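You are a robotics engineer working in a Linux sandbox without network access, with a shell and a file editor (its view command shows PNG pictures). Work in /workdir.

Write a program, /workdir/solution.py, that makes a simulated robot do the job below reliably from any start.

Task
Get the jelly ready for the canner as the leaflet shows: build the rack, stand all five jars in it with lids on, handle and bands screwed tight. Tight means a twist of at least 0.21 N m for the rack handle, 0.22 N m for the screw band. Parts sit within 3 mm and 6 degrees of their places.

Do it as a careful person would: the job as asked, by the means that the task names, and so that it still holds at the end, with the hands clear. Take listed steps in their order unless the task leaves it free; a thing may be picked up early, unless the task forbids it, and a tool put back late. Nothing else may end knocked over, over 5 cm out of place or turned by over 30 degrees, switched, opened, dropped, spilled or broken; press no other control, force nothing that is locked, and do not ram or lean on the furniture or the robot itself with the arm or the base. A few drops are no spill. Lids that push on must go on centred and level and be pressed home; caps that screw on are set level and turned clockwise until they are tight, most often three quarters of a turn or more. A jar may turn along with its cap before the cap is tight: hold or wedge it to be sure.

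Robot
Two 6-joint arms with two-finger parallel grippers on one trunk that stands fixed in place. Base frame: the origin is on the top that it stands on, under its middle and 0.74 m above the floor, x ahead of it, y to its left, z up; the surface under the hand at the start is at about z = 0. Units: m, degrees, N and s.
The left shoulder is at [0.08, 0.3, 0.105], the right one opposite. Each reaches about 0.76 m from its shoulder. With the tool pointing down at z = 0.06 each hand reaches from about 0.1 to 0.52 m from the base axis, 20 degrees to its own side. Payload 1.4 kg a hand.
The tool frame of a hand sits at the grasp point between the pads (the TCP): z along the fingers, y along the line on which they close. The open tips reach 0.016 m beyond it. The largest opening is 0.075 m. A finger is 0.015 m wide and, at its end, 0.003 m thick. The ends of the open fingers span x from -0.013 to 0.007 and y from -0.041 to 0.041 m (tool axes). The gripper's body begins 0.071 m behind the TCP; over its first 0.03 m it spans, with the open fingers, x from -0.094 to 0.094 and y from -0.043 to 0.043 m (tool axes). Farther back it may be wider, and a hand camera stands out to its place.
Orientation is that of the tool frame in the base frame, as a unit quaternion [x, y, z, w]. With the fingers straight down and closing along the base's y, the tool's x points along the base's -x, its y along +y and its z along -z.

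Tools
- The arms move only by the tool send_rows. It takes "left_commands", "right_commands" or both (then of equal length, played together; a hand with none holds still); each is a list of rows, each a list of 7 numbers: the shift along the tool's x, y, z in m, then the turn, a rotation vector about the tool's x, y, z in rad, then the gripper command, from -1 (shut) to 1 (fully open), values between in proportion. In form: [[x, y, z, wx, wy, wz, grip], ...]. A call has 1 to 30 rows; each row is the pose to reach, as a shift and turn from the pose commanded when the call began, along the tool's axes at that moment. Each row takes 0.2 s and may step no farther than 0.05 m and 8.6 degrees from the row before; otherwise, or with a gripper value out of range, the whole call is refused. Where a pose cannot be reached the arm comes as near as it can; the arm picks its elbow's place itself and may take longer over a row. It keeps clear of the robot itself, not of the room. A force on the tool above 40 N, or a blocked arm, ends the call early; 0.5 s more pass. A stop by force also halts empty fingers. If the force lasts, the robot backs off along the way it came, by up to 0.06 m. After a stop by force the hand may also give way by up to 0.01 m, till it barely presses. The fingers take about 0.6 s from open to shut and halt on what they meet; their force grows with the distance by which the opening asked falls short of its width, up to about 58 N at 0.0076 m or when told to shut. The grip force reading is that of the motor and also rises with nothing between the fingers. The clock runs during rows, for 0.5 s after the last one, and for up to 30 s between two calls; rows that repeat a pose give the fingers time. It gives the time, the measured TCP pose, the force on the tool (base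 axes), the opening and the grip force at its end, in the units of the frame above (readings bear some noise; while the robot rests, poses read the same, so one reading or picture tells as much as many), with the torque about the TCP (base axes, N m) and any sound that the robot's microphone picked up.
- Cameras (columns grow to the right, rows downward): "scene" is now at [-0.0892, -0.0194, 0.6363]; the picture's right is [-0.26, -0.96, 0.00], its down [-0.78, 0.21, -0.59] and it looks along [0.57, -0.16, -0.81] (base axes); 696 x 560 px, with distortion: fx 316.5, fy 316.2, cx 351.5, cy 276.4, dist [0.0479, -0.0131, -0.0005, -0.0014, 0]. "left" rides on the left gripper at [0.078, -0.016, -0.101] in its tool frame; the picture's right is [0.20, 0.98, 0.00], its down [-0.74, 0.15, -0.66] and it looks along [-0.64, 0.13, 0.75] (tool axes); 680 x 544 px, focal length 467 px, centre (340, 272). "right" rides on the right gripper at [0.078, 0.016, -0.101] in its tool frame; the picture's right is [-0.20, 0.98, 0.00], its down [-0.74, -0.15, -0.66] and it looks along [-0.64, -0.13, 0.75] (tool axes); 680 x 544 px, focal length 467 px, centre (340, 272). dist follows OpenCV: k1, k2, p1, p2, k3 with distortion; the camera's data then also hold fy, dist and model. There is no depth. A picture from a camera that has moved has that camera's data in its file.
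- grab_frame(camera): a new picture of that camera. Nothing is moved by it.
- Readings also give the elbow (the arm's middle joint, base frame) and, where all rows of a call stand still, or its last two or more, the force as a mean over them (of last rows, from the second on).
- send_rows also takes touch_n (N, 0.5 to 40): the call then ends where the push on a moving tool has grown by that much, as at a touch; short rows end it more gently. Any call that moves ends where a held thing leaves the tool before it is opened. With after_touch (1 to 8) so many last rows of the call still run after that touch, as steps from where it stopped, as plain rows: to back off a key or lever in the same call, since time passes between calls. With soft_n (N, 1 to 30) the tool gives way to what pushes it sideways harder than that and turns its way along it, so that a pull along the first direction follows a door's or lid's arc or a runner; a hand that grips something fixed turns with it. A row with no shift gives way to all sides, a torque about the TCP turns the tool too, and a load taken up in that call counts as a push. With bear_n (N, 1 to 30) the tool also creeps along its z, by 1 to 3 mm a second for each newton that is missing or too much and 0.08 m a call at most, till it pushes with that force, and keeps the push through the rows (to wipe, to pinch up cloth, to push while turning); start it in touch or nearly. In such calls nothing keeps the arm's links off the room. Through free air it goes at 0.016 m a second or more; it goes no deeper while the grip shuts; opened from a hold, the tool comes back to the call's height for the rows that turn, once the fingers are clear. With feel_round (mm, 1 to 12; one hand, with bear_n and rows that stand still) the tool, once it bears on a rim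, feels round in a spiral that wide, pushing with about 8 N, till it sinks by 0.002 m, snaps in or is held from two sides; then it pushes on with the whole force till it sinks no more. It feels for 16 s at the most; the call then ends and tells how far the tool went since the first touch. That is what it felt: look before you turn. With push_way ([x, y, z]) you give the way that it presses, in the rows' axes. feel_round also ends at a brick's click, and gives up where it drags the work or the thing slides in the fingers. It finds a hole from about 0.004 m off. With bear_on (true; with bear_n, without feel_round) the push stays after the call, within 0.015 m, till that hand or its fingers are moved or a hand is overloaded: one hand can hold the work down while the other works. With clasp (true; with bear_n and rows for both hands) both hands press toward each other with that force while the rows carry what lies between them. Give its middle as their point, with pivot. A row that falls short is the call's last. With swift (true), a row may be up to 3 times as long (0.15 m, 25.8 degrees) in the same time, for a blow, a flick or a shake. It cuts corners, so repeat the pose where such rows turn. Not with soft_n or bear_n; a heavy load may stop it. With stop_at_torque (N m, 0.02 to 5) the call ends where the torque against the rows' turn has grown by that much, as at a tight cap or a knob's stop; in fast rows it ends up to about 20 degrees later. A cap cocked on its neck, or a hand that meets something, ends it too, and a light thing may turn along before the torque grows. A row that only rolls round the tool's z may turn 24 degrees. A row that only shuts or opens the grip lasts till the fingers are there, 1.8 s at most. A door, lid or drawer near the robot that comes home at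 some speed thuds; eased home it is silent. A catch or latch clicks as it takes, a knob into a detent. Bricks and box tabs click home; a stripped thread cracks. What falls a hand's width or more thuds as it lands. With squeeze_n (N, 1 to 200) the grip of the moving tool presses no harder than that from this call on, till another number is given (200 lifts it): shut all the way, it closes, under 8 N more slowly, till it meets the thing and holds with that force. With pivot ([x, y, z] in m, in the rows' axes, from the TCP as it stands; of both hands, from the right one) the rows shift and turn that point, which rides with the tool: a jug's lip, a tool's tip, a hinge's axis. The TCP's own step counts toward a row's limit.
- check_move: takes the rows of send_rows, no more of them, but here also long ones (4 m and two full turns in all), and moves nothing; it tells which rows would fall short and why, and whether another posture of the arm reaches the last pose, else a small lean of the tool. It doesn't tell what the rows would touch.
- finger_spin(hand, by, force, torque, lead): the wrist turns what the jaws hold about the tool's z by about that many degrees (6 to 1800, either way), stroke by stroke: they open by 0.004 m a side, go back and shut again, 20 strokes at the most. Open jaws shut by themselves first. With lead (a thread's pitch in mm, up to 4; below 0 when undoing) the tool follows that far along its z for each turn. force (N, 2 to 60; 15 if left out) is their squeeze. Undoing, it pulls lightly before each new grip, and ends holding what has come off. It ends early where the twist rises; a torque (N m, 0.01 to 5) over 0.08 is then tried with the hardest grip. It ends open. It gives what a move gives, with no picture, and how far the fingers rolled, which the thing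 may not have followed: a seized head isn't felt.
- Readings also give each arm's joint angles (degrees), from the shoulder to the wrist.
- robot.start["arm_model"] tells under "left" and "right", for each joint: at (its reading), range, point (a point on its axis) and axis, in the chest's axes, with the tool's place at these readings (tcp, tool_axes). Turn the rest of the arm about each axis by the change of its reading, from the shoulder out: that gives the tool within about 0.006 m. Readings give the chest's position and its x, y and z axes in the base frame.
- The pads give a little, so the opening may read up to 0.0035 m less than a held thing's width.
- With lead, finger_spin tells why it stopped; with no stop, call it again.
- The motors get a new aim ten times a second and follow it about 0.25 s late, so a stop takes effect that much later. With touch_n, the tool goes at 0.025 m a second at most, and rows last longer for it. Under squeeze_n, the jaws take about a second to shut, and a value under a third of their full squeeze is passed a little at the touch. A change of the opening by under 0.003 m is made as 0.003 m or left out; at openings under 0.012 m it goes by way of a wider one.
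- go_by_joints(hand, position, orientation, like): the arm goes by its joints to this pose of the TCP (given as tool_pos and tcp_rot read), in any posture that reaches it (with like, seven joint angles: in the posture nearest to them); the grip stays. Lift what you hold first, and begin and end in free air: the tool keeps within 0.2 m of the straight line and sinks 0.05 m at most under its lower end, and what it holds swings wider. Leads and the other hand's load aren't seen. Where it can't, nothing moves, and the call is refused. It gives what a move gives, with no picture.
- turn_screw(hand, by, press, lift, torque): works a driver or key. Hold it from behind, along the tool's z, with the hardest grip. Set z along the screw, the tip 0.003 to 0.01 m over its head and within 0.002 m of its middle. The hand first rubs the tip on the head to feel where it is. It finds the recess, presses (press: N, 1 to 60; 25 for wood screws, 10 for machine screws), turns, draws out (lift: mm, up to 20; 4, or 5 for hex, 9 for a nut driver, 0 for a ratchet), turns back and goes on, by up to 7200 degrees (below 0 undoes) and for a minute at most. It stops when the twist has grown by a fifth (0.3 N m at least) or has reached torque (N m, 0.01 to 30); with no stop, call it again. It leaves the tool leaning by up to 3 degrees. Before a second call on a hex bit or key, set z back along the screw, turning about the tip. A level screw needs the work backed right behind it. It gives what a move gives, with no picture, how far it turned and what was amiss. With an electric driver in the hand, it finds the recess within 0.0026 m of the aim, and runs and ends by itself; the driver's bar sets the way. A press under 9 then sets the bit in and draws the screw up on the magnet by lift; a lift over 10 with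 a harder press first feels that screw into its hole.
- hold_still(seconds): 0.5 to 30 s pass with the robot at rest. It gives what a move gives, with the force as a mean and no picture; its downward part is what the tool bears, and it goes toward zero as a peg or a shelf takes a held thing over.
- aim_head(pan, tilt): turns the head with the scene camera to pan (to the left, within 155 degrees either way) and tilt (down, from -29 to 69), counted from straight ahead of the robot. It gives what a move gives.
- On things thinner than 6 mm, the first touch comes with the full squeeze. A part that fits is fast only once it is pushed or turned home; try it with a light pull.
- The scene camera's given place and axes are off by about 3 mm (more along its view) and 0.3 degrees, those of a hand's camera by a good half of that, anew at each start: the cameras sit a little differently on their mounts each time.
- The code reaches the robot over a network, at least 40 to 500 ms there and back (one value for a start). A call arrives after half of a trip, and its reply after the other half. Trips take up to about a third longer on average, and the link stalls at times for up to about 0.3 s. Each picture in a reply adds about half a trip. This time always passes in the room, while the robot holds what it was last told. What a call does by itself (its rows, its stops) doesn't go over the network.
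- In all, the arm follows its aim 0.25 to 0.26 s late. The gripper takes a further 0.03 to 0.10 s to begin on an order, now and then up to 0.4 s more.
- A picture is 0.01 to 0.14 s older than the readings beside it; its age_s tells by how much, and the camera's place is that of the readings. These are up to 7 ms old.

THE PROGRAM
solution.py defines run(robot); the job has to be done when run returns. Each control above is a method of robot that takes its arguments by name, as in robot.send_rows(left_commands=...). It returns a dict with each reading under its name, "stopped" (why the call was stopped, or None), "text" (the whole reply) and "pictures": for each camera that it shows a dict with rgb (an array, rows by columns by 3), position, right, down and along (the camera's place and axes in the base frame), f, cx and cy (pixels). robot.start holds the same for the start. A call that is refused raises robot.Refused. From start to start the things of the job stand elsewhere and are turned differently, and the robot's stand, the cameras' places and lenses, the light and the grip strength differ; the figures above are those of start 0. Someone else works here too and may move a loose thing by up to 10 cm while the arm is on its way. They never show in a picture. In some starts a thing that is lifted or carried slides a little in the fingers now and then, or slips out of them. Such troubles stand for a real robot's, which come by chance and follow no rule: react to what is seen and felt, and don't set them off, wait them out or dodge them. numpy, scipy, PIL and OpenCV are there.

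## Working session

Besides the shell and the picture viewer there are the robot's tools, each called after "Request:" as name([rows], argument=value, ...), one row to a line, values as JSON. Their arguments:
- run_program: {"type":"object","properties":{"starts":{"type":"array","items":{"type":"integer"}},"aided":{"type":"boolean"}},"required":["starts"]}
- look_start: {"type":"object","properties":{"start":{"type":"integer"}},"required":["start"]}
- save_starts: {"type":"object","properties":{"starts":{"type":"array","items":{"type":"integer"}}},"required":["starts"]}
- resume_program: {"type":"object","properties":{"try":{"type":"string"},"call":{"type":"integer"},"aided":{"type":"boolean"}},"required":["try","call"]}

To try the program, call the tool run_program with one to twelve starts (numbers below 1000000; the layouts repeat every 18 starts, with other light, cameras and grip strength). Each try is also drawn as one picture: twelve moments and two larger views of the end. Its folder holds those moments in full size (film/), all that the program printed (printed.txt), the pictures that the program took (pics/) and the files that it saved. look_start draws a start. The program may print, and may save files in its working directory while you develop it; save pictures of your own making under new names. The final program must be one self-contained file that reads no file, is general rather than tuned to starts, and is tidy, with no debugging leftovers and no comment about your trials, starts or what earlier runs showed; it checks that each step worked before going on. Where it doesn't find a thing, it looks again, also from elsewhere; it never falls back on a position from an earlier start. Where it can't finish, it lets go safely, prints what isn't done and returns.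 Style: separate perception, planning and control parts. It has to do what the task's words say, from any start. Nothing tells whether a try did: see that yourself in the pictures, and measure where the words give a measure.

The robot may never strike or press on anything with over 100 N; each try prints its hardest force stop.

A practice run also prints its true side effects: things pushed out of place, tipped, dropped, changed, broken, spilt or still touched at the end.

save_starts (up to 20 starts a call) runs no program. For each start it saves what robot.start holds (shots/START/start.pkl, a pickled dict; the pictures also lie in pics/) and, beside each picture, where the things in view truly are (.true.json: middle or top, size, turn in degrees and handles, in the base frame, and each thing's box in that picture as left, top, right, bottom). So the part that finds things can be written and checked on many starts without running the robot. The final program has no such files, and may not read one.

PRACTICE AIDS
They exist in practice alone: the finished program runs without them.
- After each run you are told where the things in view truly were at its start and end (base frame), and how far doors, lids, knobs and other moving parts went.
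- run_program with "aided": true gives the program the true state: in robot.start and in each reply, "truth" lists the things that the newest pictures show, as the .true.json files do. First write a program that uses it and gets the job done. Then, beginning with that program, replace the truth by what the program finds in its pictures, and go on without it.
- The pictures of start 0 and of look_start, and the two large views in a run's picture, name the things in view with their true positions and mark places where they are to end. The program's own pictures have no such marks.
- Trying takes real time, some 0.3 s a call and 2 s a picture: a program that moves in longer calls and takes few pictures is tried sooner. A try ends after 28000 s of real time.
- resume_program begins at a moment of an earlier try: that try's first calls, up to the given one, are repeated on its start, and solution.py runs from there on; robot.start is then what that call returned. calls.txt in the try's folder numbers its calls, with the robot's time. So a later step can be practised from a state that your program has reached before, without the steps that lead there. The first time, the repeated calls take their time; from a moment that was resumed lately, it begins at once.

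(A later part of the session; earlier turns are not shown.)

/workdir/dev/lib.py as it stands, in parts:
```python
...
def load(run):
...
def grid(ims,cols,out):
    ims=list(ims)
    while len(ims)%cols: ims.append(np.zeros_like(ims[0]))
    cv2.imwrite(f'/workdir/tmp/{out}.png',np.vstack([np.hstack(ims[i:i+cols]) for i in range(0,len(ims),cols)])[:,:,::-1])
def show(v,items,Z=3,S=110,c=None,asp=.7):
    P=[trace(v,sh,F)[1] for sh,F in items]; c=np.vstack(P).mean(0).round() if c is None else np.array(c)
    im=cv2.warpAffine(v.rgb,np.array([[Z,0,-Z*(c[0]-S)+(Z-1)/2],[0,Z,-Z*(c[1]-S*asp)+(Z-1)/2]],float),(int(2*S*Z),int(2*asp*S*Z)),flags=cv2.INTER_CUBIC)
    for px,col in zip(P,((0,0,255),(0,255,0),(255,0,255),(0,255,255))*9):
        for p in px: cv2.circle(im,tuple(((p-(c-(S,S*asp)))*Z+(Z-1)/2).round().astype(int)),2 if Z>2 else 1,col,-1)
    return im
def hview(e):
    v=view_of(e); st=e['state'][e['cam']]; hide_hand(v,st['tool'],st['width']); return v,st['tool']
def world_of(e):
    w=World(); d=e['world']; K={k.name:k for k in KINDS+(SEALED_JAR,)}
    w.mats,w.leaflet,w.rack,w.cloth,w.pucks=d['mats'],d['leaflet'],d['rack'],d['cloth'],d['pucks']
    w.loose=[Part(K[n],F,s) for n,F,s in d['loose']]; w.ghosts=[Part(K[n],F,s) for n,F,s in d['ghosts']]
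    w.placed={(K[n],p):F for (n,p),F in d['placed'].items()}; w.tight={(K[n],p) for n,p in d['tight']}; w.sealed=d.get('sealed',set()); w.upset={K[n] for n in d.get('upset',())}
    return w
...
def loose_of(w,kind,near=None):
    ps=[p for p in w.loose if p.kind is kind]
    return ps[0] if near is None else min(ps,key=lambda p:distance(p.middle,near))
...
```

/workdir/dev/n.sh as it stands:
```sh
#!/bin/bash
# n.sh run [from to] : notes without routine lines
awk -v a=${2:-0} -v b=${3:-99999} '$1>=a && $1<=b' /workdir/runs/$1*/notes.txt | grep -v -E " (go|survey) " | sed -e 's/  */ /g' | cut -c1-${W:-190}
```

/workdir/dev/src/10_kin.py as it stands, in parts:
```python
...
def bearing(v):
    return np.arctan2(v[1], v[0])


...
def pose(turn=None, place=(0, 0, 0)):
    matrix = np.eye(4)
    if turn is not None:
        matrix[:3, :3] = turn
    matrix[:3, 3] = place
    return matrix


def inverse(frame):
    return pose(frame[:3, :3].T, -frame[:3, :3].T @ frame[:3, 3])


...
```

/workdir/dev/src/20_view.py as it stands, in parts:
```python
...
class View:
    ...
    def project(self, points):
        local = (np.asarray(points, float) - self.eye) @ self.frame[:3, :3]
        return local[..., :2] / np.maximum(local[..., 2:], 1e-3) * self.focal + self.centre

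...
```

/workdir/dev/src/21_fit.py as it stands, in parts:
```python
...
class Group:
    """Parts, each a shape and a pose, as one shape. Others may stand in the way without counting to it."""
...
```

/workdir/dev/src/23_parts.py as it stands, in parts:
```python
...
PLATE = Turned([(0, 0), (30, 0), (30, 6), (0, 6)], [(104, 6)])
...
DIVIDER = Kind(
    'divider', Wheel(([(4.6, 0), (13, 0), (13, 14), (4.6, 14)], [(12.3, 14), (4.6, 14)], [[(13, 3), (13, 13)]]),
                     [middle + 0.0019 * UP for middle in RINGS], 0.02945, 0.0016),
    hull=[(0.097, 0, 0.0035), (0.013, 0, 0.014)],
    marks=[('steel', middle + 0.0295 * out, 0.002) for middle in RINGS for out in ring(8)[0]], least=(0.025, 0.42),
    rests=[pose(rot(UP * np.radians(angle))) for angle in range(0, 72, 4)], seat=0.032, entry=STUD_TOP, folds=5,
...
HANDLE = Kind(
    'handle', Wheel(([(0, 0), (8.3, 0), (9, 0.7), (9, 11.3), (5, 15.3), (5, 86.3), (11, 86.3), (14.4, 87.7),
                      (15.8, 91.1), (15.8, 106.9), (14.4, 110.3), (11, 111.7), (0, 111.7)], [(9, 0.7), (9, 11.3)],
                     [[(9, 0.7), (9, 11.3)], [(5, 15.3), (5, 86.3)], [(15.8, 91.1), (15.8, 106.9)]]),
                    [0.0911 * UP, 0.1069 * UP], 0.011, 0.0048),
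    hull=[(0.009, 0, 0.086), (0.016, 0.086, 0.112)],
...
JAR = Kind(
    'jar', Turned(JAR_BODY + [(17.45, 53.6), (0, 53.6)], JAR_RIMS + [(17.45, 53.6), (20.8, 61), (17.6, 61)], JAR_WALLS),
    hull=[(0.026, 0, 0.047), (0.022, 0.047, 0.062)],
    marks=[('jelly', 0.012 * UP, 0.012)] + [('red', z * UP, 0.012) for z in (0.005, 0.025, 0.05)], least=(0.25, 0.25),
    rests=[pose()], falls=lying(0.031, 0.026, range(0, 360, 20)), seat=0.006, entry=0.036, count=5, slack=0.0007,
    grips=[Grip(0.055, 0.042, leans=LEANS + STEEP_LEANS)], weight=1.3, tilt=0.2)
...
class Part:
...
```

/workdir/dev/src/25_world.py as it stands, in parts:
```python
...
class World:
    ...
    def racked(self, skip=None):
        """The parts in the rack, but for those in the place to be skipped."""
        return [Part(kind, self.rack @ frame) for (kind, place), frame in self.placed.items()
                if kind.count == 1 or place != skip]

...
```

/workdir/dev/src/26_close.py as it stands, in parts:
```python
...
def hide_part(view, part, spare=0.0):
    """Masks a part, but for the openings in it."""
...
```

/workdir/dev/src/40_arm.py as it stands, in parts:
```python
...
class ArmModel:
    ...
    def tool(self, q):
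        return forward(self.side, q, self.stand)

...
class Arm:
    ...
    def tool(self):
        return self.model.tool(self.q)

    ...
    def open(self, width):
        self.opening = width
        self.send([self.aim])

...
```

View /workdir/tmp/o.png

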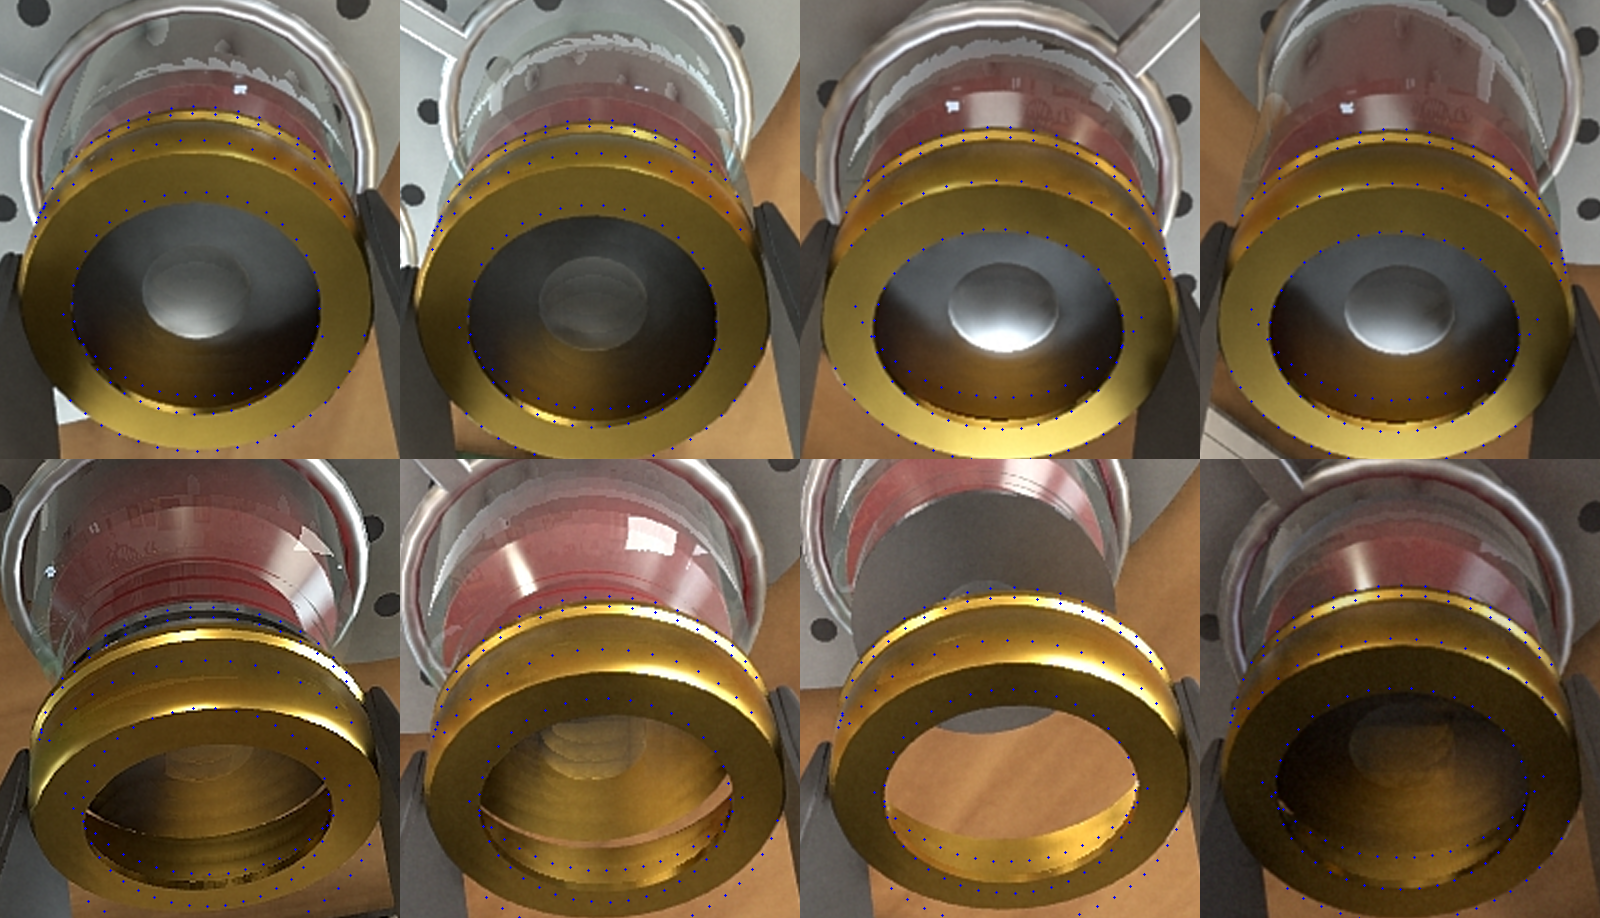

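```bash
cd /workdir; for s in 12 11 7; do echo "== $s"; grep "TRIAL\|FEEL\|END" runs/040_start$s/notes.txt | cut -c12-450 | tail -n +5; done;  grep -A400 -m1 "HOP band" runs/040_start12/notes.txt | grep "in hand\|shut" | cut -c1-100 | head -8
```

```text
== 12
p80 TRIAL k=4 tilt=6 s1=0.01 s2=-0.78 lid0=0 off=[-1.04 0.19] band=(69, 1) T[lid -1,+2 z65 y137 t0] T[jel -2,+3 z6 y33 t0]
p82 TRIAL k=5 tilt=10 s1=0.81 s2=3.95 lid0=0 off=[-1.14 0.98] band=(65, 0) T[lid -1,+2 z66 y137 t0] T[jel -4,+6 z6 y31 t0]
p84 TRIAL k=6 tilt=0 s1=-0.89 s2=-0.89 lid0=0 off=[-0.16 -0.36] band=(69, 0) T[lid -0,+1 z65 y137 t0] T[jel -0,+0 z6 y31 t0]
p86 TRIAL k=7 tilt=15 s1=2.83 s2=1.20 lid0=0 off=[-0.36 1.85] band=(66, 4) T[lid -0,+2 z65 y140 t0] T[jel -5,+8 z6 y30 t0]
p89 TRIAL k=8 tilt=6 s1=0.72 s2=3.30 lid0=0 off=[-0.61 0.14] band=(62, 2) T[lid -1,+0 z66 y140 t0] T[jel -3,+3 z6 y31 t0]
p92 TRIAL k=9 tilt=10 s1=1.44 s2=-0.78 lid0=0 off=[-0.03 -0.35] band=(69, 0) T[lid -0,+1 z65 y140 t0] T[jel -3,+4 z6 y31 t0]
p94 TRIAL k=10 tilt=0 s1=4.01 s2=4.01 lid0=0 off=[-0.10 -0.14] band=(62, 1) T[lid -1,+1 z65 y140 t1] T[jel -0,+0 z6 y30 t1]
== 11
p78 TRIAL k=4 tilt=15 s1=2.31 s2=-0.21 lid0=0 off=[-1.61 0.36] band=(8, 0) T[lid +2,+0 z65 y-104 t1] T[jel +7,-3 z6 y57 t0]
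p80 TRIAL k=5 tilt=6 s1=4.59 s2=4.84 lid0=0 off=[-0.29 -0.14] band=(8, 0) T[lid +1,+1 z66 y-105 t0] T[jel +2,+0 z6 y57 t0]
p82 TRIAL k=6 tilt=10 s1=0.96 s2=0.16 lid0=0 off=[-1.66 -0.14] band=(8, 0) T[lid +2,+1 z65 y-105 t1] T[jel +5,-1 z6 y57 t0]
p84 TRIAL k=7 tilt=0 s1=-0.72 s2=-0.72 lid0=0 off=[-0.46 -0.37] band=(8, 0) T[lid +2,+1 z65 y-105 t2] T[jel +1,+2 z6 y57 t0]
p86 TRIAL k=8 tilt=15 s1=3.14 s2=5.50 lid0=0 off=[1.32 -0.84] band=(8, 0) T[lid +2,+1 z65 y-106 t6] T[jel +6,-1 z5 y57 t6]
== 7
  688 #285 p69 shut width=48.60 miss=(0.1 0.5 0.0|0.2 0.1 -0.1) moved=(-0.2 -0.1 -0.8|-0.1 -0.1 -0.0
  697 #289 p70 in hand band fit=0.78 moved=(1.0 0.5 -0.4|-0.1 -0.6 -0.0)
  700 #291 p71 in hand band fit=0.78 moved=(0.2 0.1 -0.2|-0.1 0.1 -0.0)
  714 #298 p73 in hand band fit=0.78 moved=(-0.1 -0.0 0.2|0.1 0.4 0.0)
  732 #307 p75 in hand band fit=0.77 moved=(0.2 -0.0 -0.3|0.0 0.2 0.0)
  746 #314 p77 in hand band fit=0.78 moved=(0.1 -0.0 -0.1|0.1 0.3 0.0)
  772 #327 p79 in hand band fit=0.79 moved=(-0.2 0.1 0.2|-0.2 -0.4 0.0)
  792 #337 p81 in hand band fit=0.79 moved=(-0.1 -0.0 0.1|0.1 -0.2 0.0)
```

```bash
cd /workdir; W=150 dev/n.sh 040_start13 | grep -v "go legs\|in hand" | grep -A32 "HOP jar" | cut -c1-150| head -44; echo; W=150 dev/n.sh 040_start15 | grep -v "go legs\|in hand" | grep -A22 "HOP jar" | head -24
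```

```text
 262 #138 p39 HOP jar right grip0 lean40 from (471,32,8.0 t0) to 0 (298,-168,6.0 t0) cost 1.6 q[ 39 31 -6 -65 -1 -1]
 269 #141 p40 locate jar fit=0.72 (467,33,10.0 t0) moved=(-3.8 0.8 2.0|0.2 0.1 -0.0) T[jel -1,-0 z8 y-5 t0]
 271 #143 p41 locate jar fit=0.69 (467,33,9.8 t0) moved=(-0.5 -0.2 -0.1|0.2 0.3 -0.0) T[jel -1,-0 z8 y-5 t0]
 275 #145 p41 shut width=42.10 miss=(0.2 0.0 1.0|-0.1 0.1 0.0) moved=(1.3 0.3 1.2|0.2 -0.3 -0.1)
 284 #149 p42 rack fit=0.51 moved=(-1.0 0.5 0.9|-0.0 -0.3 -0.0)
 284 #149 p42 aim miss=(2.6 1.2 -0.0|0.3 -0.4 -0.3)
 286 #151 p43 rack fit=0.49 moved=(-0.1 0.2 0.8|-0.1 -0.1 0.3)
 286 #151 p43 aim miss=(3.0 0.6 -0.0|-0.1 -0.1 0.3)
 288 #153 p44 rack fit=0.51 moved=(-0.1 0.1 0.9|-0.0 -0.3 0.2)
 288 #153 p44 aim miss=(1.7 1.1 -0.0|-0.2 -0.1 0.5)
 293 #156 p44 trim n=3 miss=[-0.05 0.23]
 296 #157 p44 lowered sunk=2.53 off=[4.8 3.4] T[jel +4,+3 z33 y-19 t0]
 298 #160 p45 rack fit=0.49 moved=(-0.1 0.1 1.1|-0.0 -0.3 0.3)
 298 #160 p45 aim miss=(1.5 1.5 -0.0|-0.2 0.4 0.6)
 303 #163 p45 trim n=3 miss=[0.41 0.40]
 306 #164 p45 lowered sunk=2.50 off=[3.8 2.5] T[jel +2,+2 z32 y-20 t1]
 309 #167 p46 rack fit=0.51 moved=(0.2 -0.0 0.5|-0.1 -0.2 -0.1)
 309 #167 p46 aim miss=(3.4 3.2 -0.0|0.0 -0.4 0.1)
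 311 #169 p47 rack fit=0.49 moved=(0.5 -1.0 1.0|0.1 -0.4 0.2)
 311 #169 p47 aim miss=(3.2 1.4 -0.0|-0.0 0.2 0.4)
 313 #171 p48 rack fit=0.51 moved=(-0.8 1.0 1.2|-0.0 -0.4 0.2)
 313 #171 p48 aim miss=(1.9 2.9 -0.0|-0.0 0.0 0.2)
 315 #173 p49 rack fit=0.49 moved=(0.3 -0.3 1.1|-0.0 -0.2 -0.0)
 315 #173 p49 aim miss=(1.5 1.8 -0.0|0.4 0.0 0.2)
 322 #177 p49 trim n=4 miss=[-0.15 0.76]
 325 #178 p49 lowered sunk=3.93 off=[2.3 0.8] T[jel +2,+3 z31 y-19 t2]
 328 #181 p50 rack fit=0.50 moved=(0.1 0.2 1.3|-0.1 -0.3 0.0)
 328 #181 p50 aim miss=(-0.6 0.2 -0.0|-1.6 2.9 0.3)
 330 #183 p51 rack fit=0.47 moved=(-0.7 0.6 1.3|-0.1 -0.3 0.0)
 330 #183 p51 aim miss=(3.2 1.4 -0.0|-0.2 0.1 -0.2)
 332 #185 p52 rack fit=0.47 moved=(0.7 -0.9 0.6|0.0 -0.4 0.0)
 332 #185 p52 aim miss=(1.4 0.3 -0.0|0.1 -0.2 0.4)
 339 #189 p52 trim n=4 miss=[0.38 0.25]
--
 367 #203 p54 HOP jar right grip0 lean-10 from (475,-225,0.0 t0) to 0 (297,-169,6.0 t0) cost 1.4 q[ 0 33 -12 -21 -10 90]
 374 #205 p55 locate jar fit=0.75 (473,-224,0.6 t0) moved=(-2.1 0.5 0.6|-0.2 0.1 -0.0) T[jel +0,+1 z0 y-35 t0]
 376 #207 p56 locate jar fit=0.78 (474,-224,0.8 t0) moved=(0.6 -0.1 0.3|-0.2 -0.1 -0.0) T[jel -1,+1 z0 y-35 t0]
 379 #209 p56 shut width=42.40 miss=(0.7 -0.5 -0.5|-0.1 -0.4 -0.1) moved=(-0.6 0.0 0.3|0.1 0.2 -0.0)
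 386 #213 p57 rack fit=0.46 moved=(1.0 0.9 0.7|0.0 0.2 -0.1)
 386 #213 p57 aim miss=(0.2 1.0 -0.0|0.2 0.4 0.0)
 388 #214 p57 trim n=1 miss=[-0.01 0.49]
 392 #215 p57 lowered sunk=3.43 off=[-1.34 0.88] T[jel -2,+1 z32 y-28 t1]
 394 #218 p58 rack fit=0.50 moved=(0.3 -0.7 0.9|0.2 0.1 -0.1)
 394 #218 p58 aim miss=(-0.4 0.4 -0.0|0.2 0.6 -0.4)

 268 #158 p38 HOP jar left grip0 lean-0 from (399,361,8.0 t0) to 2 (360,106,6.0 t0) cost 0.1 q[ 10 26 -6 -21 0 0]
 284 #163 p39 locate jar fit=0.77 (398,367,9.7 t0) moved=(-0.7 5.9 1.7|0.3 0.0 -0.0) T[jel +1,+0 z8 y-90 t0]
 285 #165 p40 locate jar fit=0.78 (399,367,10.3 t0) moved=(0.9 0.1 0.6|0.4 -0.2 0.0) T[jel +0,+0 z8 y-90 t0]
 289 #167 p40 shut width=42.50 miss=(0.4 -0.1 -0.0|-0.1 -0.1 -0.0) moved=(-0.7 0.1 -0.9|0.3 0.4 0.1)
 295 #171 p41 rack fit=0.49 moved=(-0.3 2.7 0.2|0.1 -0.1 0.2)
 295 #171 p41 aim miss=(-3.2 6.8 -0.0|0.2 1.0 0.1)
 296 #173 p42 rack fit=0.50 moved=(0.1 -0.2 -0.2|-0.2 -0.2 0.7)
 296 #173 p42 aim miss=(0.8 1.2 -0.0|-0.2 -0.0 0.8)
 302 #176 p42 trim n=3 miss=[-0.67 -0.17]
 305 #177 p42 lowered sunk=3.83 off=[-0.53 1.24] T[jel +0,+1 z30 y-99 t1]
 307 #180 p43 rack fit=0.42 moved=(0.3 -1.4 -0.1|-0.1 -0.0 -0.1)
 307 #180 p43 aim miss=(-2.2 -0.9 -0.0|0.0 0.7 0.1)
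 311 #182 p43 trim n=2 miss=[0.15 -0.64]
 314 #183 p43 lowered sunk=2.57 off=[-0.45 0.54] T[jel -0,+1 z32 y-99 t1]
 316 #186 p44 rack fit=0.50 moved=(-1.0 1.2 0.0|0.2 0.0 -0.1)
 316 #186 p44 aim miss=(-1.3 0.1 -0.0|0.1 -0.1 -0.0)
 324 #191 p44 trim n=5 miss=[-0.83 -0.11]
 328 #192 p44 lowered sunk=2.76 off=[-0.42 0.59] T[jel -0,+0 z32 y-98 t1]
 330 #195 p45 rack fit=0.48 moved=(0.8 -0.4 0.4|0.1 -0.1 -0.0)
 330 #195 p45 aim miss=(-1.2 -0.5 -0.0|0.2 0.7 -0.1)
 334 #197 p45 trim n=2 miss=[-0.32 -0.66]
 337 #198 p45 lowered sunk=2.85 off=[-0.24 0.58] T[jel -1,+0 z32 y-98 t0]
 347 #205 p46 set down (402,186,1.2 t0) T[jel +2,+0 z0 y-120 t0]
 358 #211 p47 HOP jar left grip0 lean10 from (489,453,8.0 t0) to 2 (359,109,6.0 t0) cost 1.0 q[ 20 44 -35 -19 0 0]
```

```bash
cd /workdir; cat > tmp/a.py <<'EOF'
exec(open('/workdir/dev/lib.py').read())
ims=[]
for r,k in ((13,44),(13,57),(15,43),(15,45)):
    log,P=load('040_start%d'%r); e=P[k]; v,tool=hview(e); w=world_of(P[k+1]); c=e['state'][e['cam']]['cargo'][1]
    print(r,k,[(t['name'][-8:],t['centre'],t['yaw'],t['tilt']) for t in e['truth'] if any(n in t['name'] for n in ('plate','divid','handle'))], np.degrees(bearing(w.rack[:3,0])), np.degrees(bearing((w.rack@w.placed[DIVIDER,0])[:3,0])),w.rack[:3,3],w.placed[DIVIDER,0][:3,3])
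    hide_part(v,Part(JAR,tool@c))
    parts=[(p.kind.shape,inverse(w.rack)@p.frame) for p in w.racked()]
    ims.append(show(v,[(Group([(PLATE,pose())]+parts),w.rack)],1,340,c=(340,272),asp=.8))
grid(ims,2,'o')
EOF
python3 tmp/a.py; grep -h "SEATED divider" runs/040_start*/notes.txt | cut -c1-150
```

```text
13 44 [('ck plate', [0.35, -0.129, 0.026], -90.0, 0), (' divider', [0.353, -0.123, 0.039], -32.0, 0), ('k handle', [0.35, -0.129, 0.107], -127.0, 0)] -143.44216150970357 -143.44216150970357 [ 0.35  -0.129  0.   ] [0.    0.    0.032]
13 57 [('ck plate', [0.35, -0.129, 0.026], -90.0, 0), (' divider', [0.354, -0.123, 0.039], -30.0, 0), ('k handle', [0.35, -0.129, 0.107], -127.0, 0)] -142.87781392830567 -142.87781392830567 [ 0.351 -0.128  0.   ] [0.    0.    0.032]
15 43 [('ck plate', [0.322, 0.056, 0.026], -107.0, 0), (' divider', [0.324, 0.061, 0.039], -26.0, 1), ('k handle', [0.281, -0.002, 0.041], 21.0, 114)] -88.70167642504236 -88.24714352547535 [0.322 0.054 0.   ] [0.    0.    0.032]
15 45 [('ck plate', [0.322, 0.056, 0.026], -107.0, 0), (' divider', [0.324, 0.061, 0.039], -22.0, 1), ('k handle', [0.281, -0.002, 0.041], 21.0, 114)] -88.89453439575067 -88.44000149618364 [0.322 0.055 0.   ] [0.    0.    0.032]
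  180 #82 p24 SEATED divider place=0 off=(0.3 0.3 0.7|0.1 -0.3 0.2) T[div +7,+6 z32 y-64 t0] T[pla +1,+3 z0 y8 t0]
  149 #87 p26 SEATED divider place=0 off=(-0.3 -0.5 -0.1|0.0 0.3 -0.5) T[div +2,+5 z32 y-22 t0] T[pla +0,-1 z0 y-93 t0]
  138 #77 p25 SEATED divider place=0 off=(0.2 0.2 1.2|0.0 -0.2 -0.1) T[div +4,+9 z32 y-22 t0] T[pla +2,+3 z0 y-94 t0]
  277 #116 p33 SEATED divider place=0 off=(-0.4 0.4 0.3|-0.5 0.3 0.3) T[div +2,+6 z32 y-18 t0] T[pla +0,+0 z0 y-90 t0]
  178 #89 p27 SEATED divider place=0 off=None T[div +3,+7 z32 y-32 t0] T[pla -0,+1 z0 y-90 t0]
  164 #89 p25 SEATED divider place=0 off=(-0.3 -0.4 0.3|-0.4 0.1 -0.2) T[div +4,+8 z32 y-38 t0] T[pla -0,+3 z0 y178 t0]
  180 #99 p26 SEATED divider place=0 off=(0.4 0.4 0.0|0.0 -0.3 0.5) T[div +4,+7 z32 y-35 t0] T[pla -0,+3 z0 y-107 t0]
  191 #102 p27 SEATED divider place=0 off=(-0.0 0.4 1.2|0.1 0.2 -0.1) T[div +5,+3 z32 y-74 t0] T[pla -1,+2 z0 y-2 t0]
  172 #93 p28 SEATED divider place=0 off=(0.0 0.1 1.0|-0.2 0.2 -0.0) T[div +2,+9 z32 y-19 t0] T[pla -1,+3 z0 y-90 t0]
  197 #98 p30 SEATED divider place=0 off=(-0.5 0.5 0.6|-0.3 -0.2 0.0) T[div +5,+1 z32 y-84 t0] T[pla -1,+0 z0 y-84 t0]
  175 #86 p26 SEATED divider place=0 off=(0.0 -0.5 0.4|0.0 0.4 -0.3) T[div +1,+8 z32 y-39 t0] T[pla -3,+2 z0 y105 t0]
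  153 #82 p24 SEATED divider place=0 off=(-0.4 0.2 1.2|-0.0 -0.1 0.4) T[div +1,+1 z32 y-92 t0] T[pla -6,+2 z0 y-93 t0]
```

View /workdir/tmp/o.png

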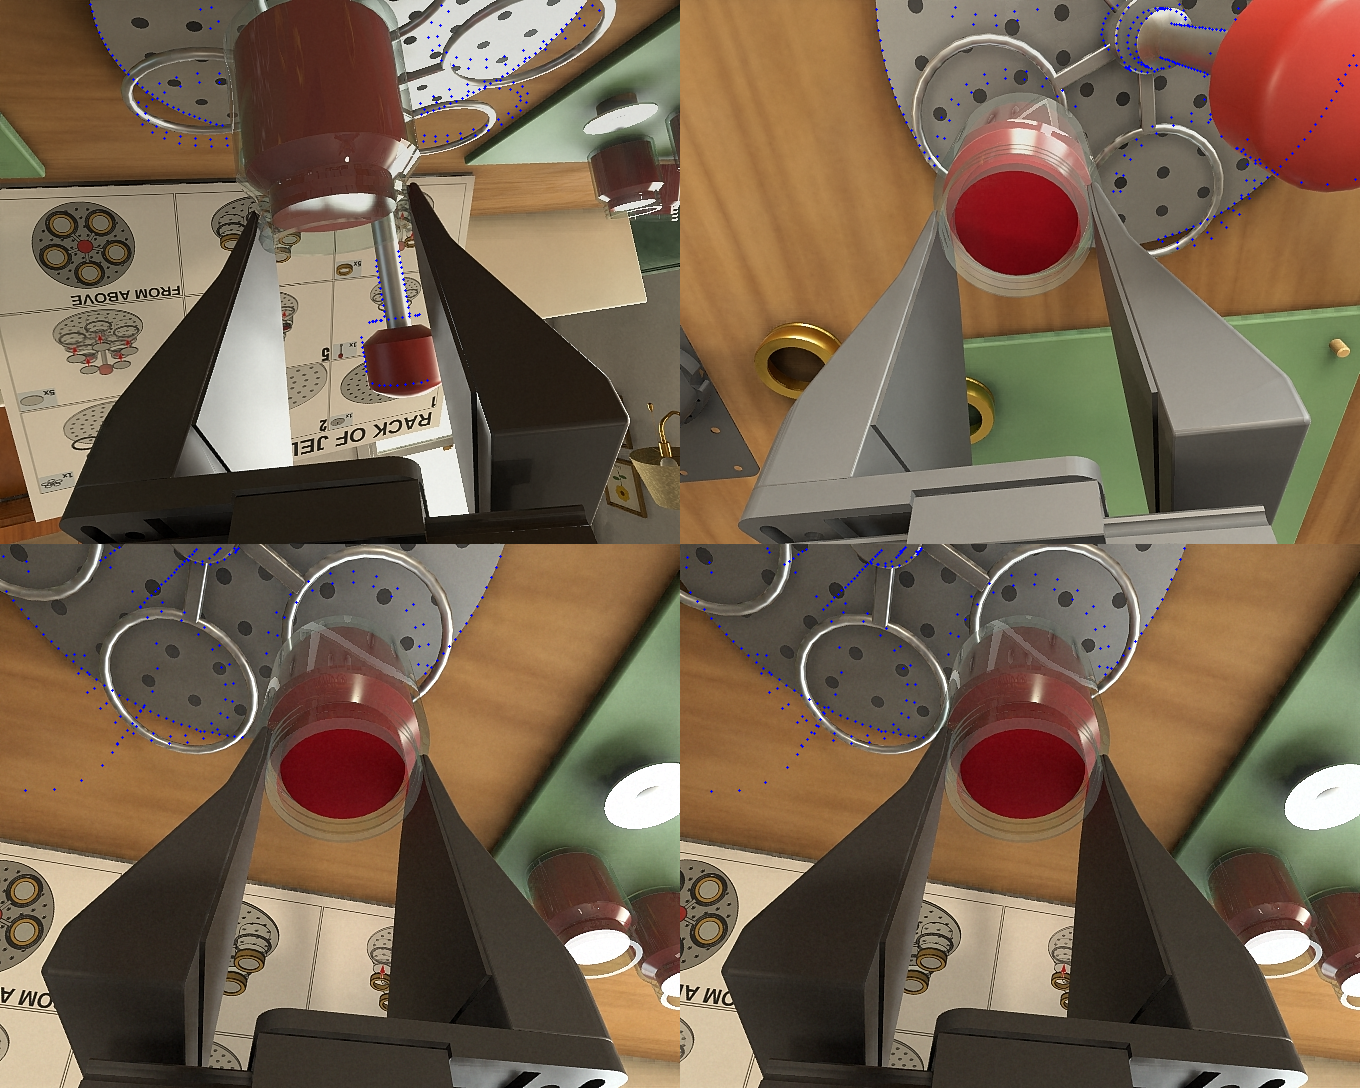

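```bash
cd /workdir; W=150 dev/n.sh 040_start13 | grep -v "go legs" | grep -A22 "HOP divider" | head -18; echo; W=150 dev/n.sh 040_start15 | grep -v "go legs" | grep -B14 -A3 "SEATED handle" | head -20; for s in 4 5 7 13; do W=150 dev/n.sh 040_start$s | grep -B2 -A3 "spacer lies" | grep -v "go legs\|SETB"; done
```

```text
 143 #67 p23 HOP divider right grip0 lean-0 from (406,-431,8.0 t0) to 0 (350,-129,32.0 t0) cost 0.7 q[-22 34 -7 -27 0 15]
 150 #70 p24 locate divider fit=0.82 (399,-426,9.1 t0) moved=(-6.3 5.1 1.1|-0.3 0.2 1.0) T[div +7,+0 z8 y-90 t0]
 152 #72 p25 locate divider fit=0.77 (400,-426,8.8 t0) moved=(0.9 -0.6 -0.2|-0.2 0.1 -0.1) T[div +6,+1 z8 y-90 t0]
 155 #74 p25 shut width=25.10 miss=(-0.9 0.2 0.7|-0.1 -0.0 -0.1) moved=(-0.7 0.3 -2.3|-0.0 0.5 0.2)
 162 #78 p26 in hand divider fit=0.56 moved=(-0.0 -0.4 0.3|-0.3 -0.0 -0.1)
 162 #78 p26 plate n=29 moved=(1.2 -1.2 0.5|-0.0 0.1 -0.2)
 162 #78 p26 aim miss=(-1.2 -2.2 -0.0|-0.7 0.6 -0.4)
 169 #82 p26 trim n=4 miss=[-0.06 -0.03]
 172 #83 p26 lowered sunk=9.59 off=[-0.07 -0.17] T[div +2,+6 z40 y-32 t1]
 174 #85 p26 slid above=0.24
 178 #89 p27 plate n=33 moved=(-1.2 -0.9 -0.0|0.1 0.4 -0.2)
 178 #89 p27 racked fit=0.28 moved=(-0.2 0.1 -0.2|-0.1 0.0 0.1)
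 178 #89 p27 SEATED divider place=0 off=None T[div +3,+7 z32 y-32 t0] T[pla -0,+1 z0 y-90 t0]
 178 #90 p28 HOP handle right grip1 lean-60 from (460,-533,15.8 t91) to None (355,-315,8.0 t0) cost 9.7 q[-42 29 2 -46 -27 -60]
 191 #92 p29 locate handle fit=0.72 (453,-530,15.4 t85) moved=(-7.5 2.9 -0.3|-1.6 5.5 -6.7) T[han -1,+1 z-5 y93 t85]
 194 #94 p30 locate handle fit=0.74 (451,-530,17.2 t85) moved=(-1.9 -0.3 1.8|-0.1 0.4 -0.3) T[han +1,+1 z-5 y93 t85]
 200 #96 p30 shut width=9.10 miss=(0.9 0.6 0.4|0.0 -0.5 0.2) moved=(-0.1 0.6 -3.8|0.1 0.6 -0.2)
 208 #100 p31 in hand handle fit=0.63 moved=(-4.2 -0.0 -1.9|-0.0 -2.8 -0.1)

 239 #137 p33 lowered sunk=2.55 off=[-1.36 -1.14] T[han -1,+0 z53 y-11 t1]
 242 #140 p34 in hand handle fit=0.68 moved=(0.2 0.1 -0.3|0.1 -0.3 -0.0)
 242 #140 p34 rack fit=0.69 moved=(0.8 -0.5 0.8|0.2 -0.3 0.3)
 242 #140 p34 turned on foot=[-0.2 3.9 -2.9] T[han -1,+6 z52 y-81 t1]
 248 #144 p35 in hand handle fit=0.81 moved=(-0.2 -0.1 0.8|-0.2 0.9 0.1)
 248 #144 p35 rack fit=0.72 moved=(-1.1 1.0 0.4|0.4 -0.0 0.1)
 248 #144 p35 aim miss=(-1.0 2.2 -0.0|0.9 -0.5 0.1)
 256 #149 p35 trim n=5 miss=[0.26 -0.41]
 260 #150 p35 lowered sunk=3.65 off=[-1.59 -0.38] T[han +0,-0 z53 y-12 t1]
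 264 #153 p36 in hand handle fit=0.70 moved=(0.2 0.2 -0.4|0.1 -0.5 -0.0)
 264 #153 p36 rack fit=0.73 moved=(1.8 -1.3 0.7|-0.0 0.1 0.1)
 264 #153 p36 turned on foot=[0.0 1.8 -3.3] T[han +0,+4 z53 y-81 t1]
 268 #157 p37 plate n=18 moved=(-0.9 0.5 -0.1|-0.1 -0.2 -0.2)
 268 #157 p37 racked fit=0.18 moved=(-2.1 -3.0 -0.8|-0.1 -0.0 -0.0)
 268 #157 p37 SEATED handle place=0 off=None T[han -41,-56 z-3 y23 t112] T[pla +0,+3 z0 y-107 t0]
 268 #158 p38 HOP jar left grip0 lean-0 from (399,361,8.0 t0) to 2 (360,106,6.0 t0) cost 0.1 q[ 10 26 -6 -21 0 0]
 284 #163 p39 locate jar fit=0.77 (398,367,9.7 t0) moved=(-0.7 5.9 1.7|0.3 0.0 -0.0) T[jel +1,+0 z8 y-90 t0]
 285 #165 p40 locate jar fit=0.78 (399,367,10.3 t0) moved=(0.9 0.1 0.6|0.4 -0.2 0.0) T[jel +0,+0 z8 y-90 t0]
 74 #39 p16 HOP spacer right grip0 lean-45 from (512,-209,10.7 t90) to None (325,-314,8.0 t0) cost 13.9 q[ -2 38 -7 -39 -44 -79]
 91 #42 p17 locate spacer fit=0.55 (495,-224,-0.4 t1) moved=(-16.9 -14.9 -11.2|-87.9 15.9 0.2) T[spa +3,+9 z0 y-44 t0]
 102 #46 p18 HOP spacer right grip0 lean20 from (495,-224,-0.4 t0) to 0 (357,-133,6.0 t0) cost 1.1 q[ 10 31 -2 -49 0 0]
 110 #48 p19 locate spacer fit=0.77 (496,-216,0.1 t1) moved=(0.9 8.6 0.5|0.3 0.6 0.0) T[spa +2,+1 z0 y-44 t0]
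 112 #50 p20 locate spacer fit=0.79 (497,-215,-0.8 t0) moved=(0.5 0.5 -0.9|0.2 0.1 -0.0) T[spa +1,+0 z0 y-44 t0]
 81 #38 p16 HOP spacer left grip0 lean-90 from (518,48,10.8 t90) to None (205,59,10.0 t90) cost 18.2 q[-35 51 -32 -34 -14 46]
 97 #41 p17 locate spacer fit=0.46 (503,65,-0.9 t0) moved=(-15.5 16.7 -11.7|88.6 15.5 0.0) T[spa -1,-1 z0 y107 t0]
 109 #45 p18 HOP spacer left grip0 lean20 from (503,65,-0.9 t0) to 0 (358,163,6.0 t0) cost 1.2 q[-29 46 -28 -36 -10 -27]
 118 #48 p19 locate spacer fit=0.83 (502,64,0.9 t0) moved=(-0.4 -0.4 1.8|0.3 0.3 -0.0) T[spa -0,-0 z0 y107 t0]
 121 #50 p20 locate spacer fit=0.83 (503,63,0.9 t0) moved=(0.3 -0.7 -0.0|0.2 0.0 -0.0) T[spa -1,+1 z0 y107 t0]
 75 #37 p15 HOP spacer right grip0 lean90 from (524,-238,11.0 t90) to None (160,-98,10.0 t90) cost 18.5 q[ 18 36 -5 -49 9 -63]
 92 #40 p16 locate spacer fit=0.85 (504,-218,27.3 t180) moved=(-19.8 19.5 16.3|-88.1 15.6 -0.0) T[spa -4,+3 z0 y-22 t0]
 103 #44 p17 HOP spacer right grip0 lean10 from (504,-218,1.3 t0) to 0 (306,-181,6.0 t0) cost 1.1 q[ 12 43 -24 -25 -8 -58]
 114 #47 p18 locate spacer fit=0.68 (504,-218,1.8 t0) moved=(0.4 0.3 0.5|-0.0 -0.2 -0.0) T[spa -4,+3 z0 y-22 t0]
 116 #49 p19 locate spacer fit=0.74 (504,-219,1.6 t1) moved=(-0.2 -0.9 -0.2|0.5 0.1 0.0) T[spa -4,+4 z0 y-22 t0]
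 78 #40 p16 HOP spacer right grip0 lean-38 from (506,-38,10.4 t90) to None (220,-225,0.0 t0) cost 8.6 q[ 16 43 -11 -50 -50 -80]
 97 #44 p17 locate spacer fit=0.63 (494,-63,1.2 t0) moved=(-11.8 -25.4 -9.1|-88.5 -15.2 0.0) T[spa -1,+13 z0 y115 t0]
 110 #48 p18 HOP spacer right grip0 lean20 from (494,-63,1.2 t0) to 0 (351,-131,6.0 t0) cost 1.1 q[ 29 43 -23 -40 0 -1]
 119 #51 p19 locate spacer fit=0.73 (493,-51,1.3 t0) moved=(-1.2 11.5 0.0|0.4 0.2 0.0) T[spa -0,+1 z0 y115 t0]
 121 #53 p20 locate spacer fit=0.81 (493,-50,0.7 t0) moved=(-0.4 0.9 -0.6|0.5 0.0 0.0) T[spa +0,+1 z0 y115 t0]
```

```bash
cd /workdir; for s in 0 2 4 5 7 8 10 11 12 13 14 15; do grep "HOP handle" runs/040_start$s/notes.txt | tail -1 | cut -c15-50;  grep -B5 "turned on" runs/040_start$s/notes.txt | grep "turned on\|lowered" | sed "s/^/$s /" | cut -c1-3,15-100; done | paste -sd' ' | sed 's/\(HOP\|OP handle\|P handle\)/\nHOP/g' | cut -c1-400; cat > tmp/a.py <<'EOF'
exec(open('/workdir/dev/lib.py').read())
ims=[]
for r,k in ((13,25),(13,26),(13,27),(15,36)):
    log,P=load('040_start%d'%r); e=P[k]; v,tool=hview(e); w=world_of(P[k+1]); c=e['state'][e['cam']]['cargo']
    print(r,k,[(t['name'][-8:],t['centre'],t['yaw'],t['tilt']) for t in e['truth'] if any(n in t['name'] for n in ('plate','divid'))])
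    it=[(DIVIDER.shape if r==13 else HANDLE.shape,tool@c[1])] if c else [(DIVIDER.shape,w.rack@w.placed[DIVIDER,0])] if k==27 else [(DIVIDER.shape,loose_of(world_of(e),DIVIDER).frame)]
    ims.append(show(v,it,1,340,c=(340,272),asp=.8) if r==13 else show(v,it,4,85,c=v.project((tool@c[1])[:3,3]),asp=.8))
grid(ims,2,'o')
EOF
python3 tmp/a.py
```

```text
HOP handle right grip0 lean10 from ( 0  32 lowered sunk=0.72 off=[-1.04 -0.26] T[han -2,+2 z53 y-91 t0] 0  33 turned on foot=[0.4 -0.8 -4.4] T[han -1,+2 z51 y-160 t0]  
HOP handle right grip0 lean20 from  2  31 lowered sunk=1.25 off=[-1.48 -0.64] T[han -3,-1 z51 y-30 t0] 2  32 turned on foot=[-0.53 0.31 -0.97] T[han -3,-1 z51 y-100 t0]  
HOP handle right grip0 lean10 from  4  37 lowered sunk=2.78 off=[-0.64 -0.40] T[han -1,+2 z51 y-57 t0] 4  38 turned on foot=[-0.1 0.3 -2.0] T[han -1,+1 z51 y-127 t0]  
HOP handle left grip0 lean10 from ( 5  38 lowered sunk=4.10 off=[-0.83 -0.12] T[han -2,+2 z51 y-36 t0] 5  39 turned on foot=[-0.1 -0.9 -4.2] T[han -2,+2 z51 y-106 t0]  
HOP handle right grip0 lean10 from  7  35 lowered sunk=2.02 off=[-2.4 -0.2] T[han -3,+2 z51 y-36 t0] 7  36 turned on foot=[0.4 -0.6 -3.8] T[han -3,+2 z51 y-105 t0] 
HOP handle left grip0 lean10 from (3 8  32 lowered sunk=2.33 off=[-1.64 0.43] T[han -7,+1 z51 y-28 t0] 8  33 turned on foot=[0.1 -0.1 -3.0] T[han -7,+1 z51 y-98 t0]  
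HOP handle right grip0 lean10 from  10 p34 lowered sunk=2.42 off=[-1.12 -0.36] T[han -3,+0 z52 y-138 t1] 10 p35 turned on foot=[-2.0 3.9 -1.9] T[han -3,+4 z53 y153 t1] 10 p36 lowered sunk=2.45 off=[-1.21 -0.11] T[han -2,-0 z53 y-137 t1] 10 p37 turned on foot=[1.8 2.7 -1.6] T[han +0,+2 z53 y153 t1] 10 p38 lowered sunk=2.14 off=[-0.62 -0.42] T[han -2,-1 z53 y-135 t1] 10 p39 turned on foot=[0.5 2.4 -
HOP handle right grip0 lean15 from  11 p48 lowered sunk=4.85 off=[-1.99 -0.52] T[han -0,+1 z51 y-130 t0] 11 p49 turned on foot=[0.2 -0.5 -3.3] T[han -0,+1 z51 y160 t0]  
HOP handle left grip0 lean15 from ( 12 p51 lowered sunk=1.63 off=[-1.13 1.69] T[han -0,+1 z53 y132 t1] 12 p52 turned on foot=[3.3 2.7 -1.5] T[han +5,+2 z52 y63 t1] 12 p53 lowered sunk=3.14 off=[-0.72 1.13] T[han +1,-2 z51 y132 t0] 12 p54 turned on foot=[-0.22 0.12 -1.90] T[han +1,-2 z51 y63 t0]  
HOP handle right grip0 lean10 from  13 p36 lowered sunk=-0.49 off=[-0.82 -1.47] T[han -1,+1 z51 y-57 t0] 13 p37 turned on foot=[-0.87 0.47 -0.34] T[han -1,+1 z51 y-127 t0] 
HOP handle right grip0 lean20 from ( 14 p30 lowered sunk=3.20 off=[-0.49 -0.49] T[han -1,+2 z51 y-27 t0] 14 p31 turned on foot=[-0.50 0.07 -0.98] T[han -1,+2 z51 y-97 t0]  
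HOP handle right grip0 lean20 from  15 p30 lowered sunk=3.23 off=[-0.56 -0.44] T[han -1,+3 z53 y-11 t1] 15 p31 turned on foot=[2.5 3.6 -2.1] T[han +2,+6 z53 y-81 t1] 15 p33 lowered sunk=2.55 off=[-1.36 -1.14] T[han -1,+0 z53 y-11 t1] 15 p34 turned on foot=[-0.2 3.9 -2.9] T[han -1,+6 z52 y-81 t1] 15 p35 lowered sunk=3.65 off=[-1.59 -0.38] T[han +0,-0 z53 y-12 t1] 15 p36 turned on foot=[0.0 1.8 -3.3
13 25 [('ck plate', [0.35, -0.13, 0.026], -90.0, 0), (' divider', [0.406, -0.425, 0.015], -90.0, 0)]
13 26 [('ck plate', [0.35, -0.13, 0.026], -90.0, 0), (' divider', [0.354, -0.12, 0.074], -18.0, 3)]
13 27 [('ck plate', [0.35, -0.13, 0.026], -90.0, 0), (' divider', [0.353, -0.124, 0.039], -32.0, 0)]
15 36 [('ck plate', [0.322, 0.056, 0.026], -107.0, 0), (' divider', [0.326, 0.061, 0.039], -35.0, 0)]
```

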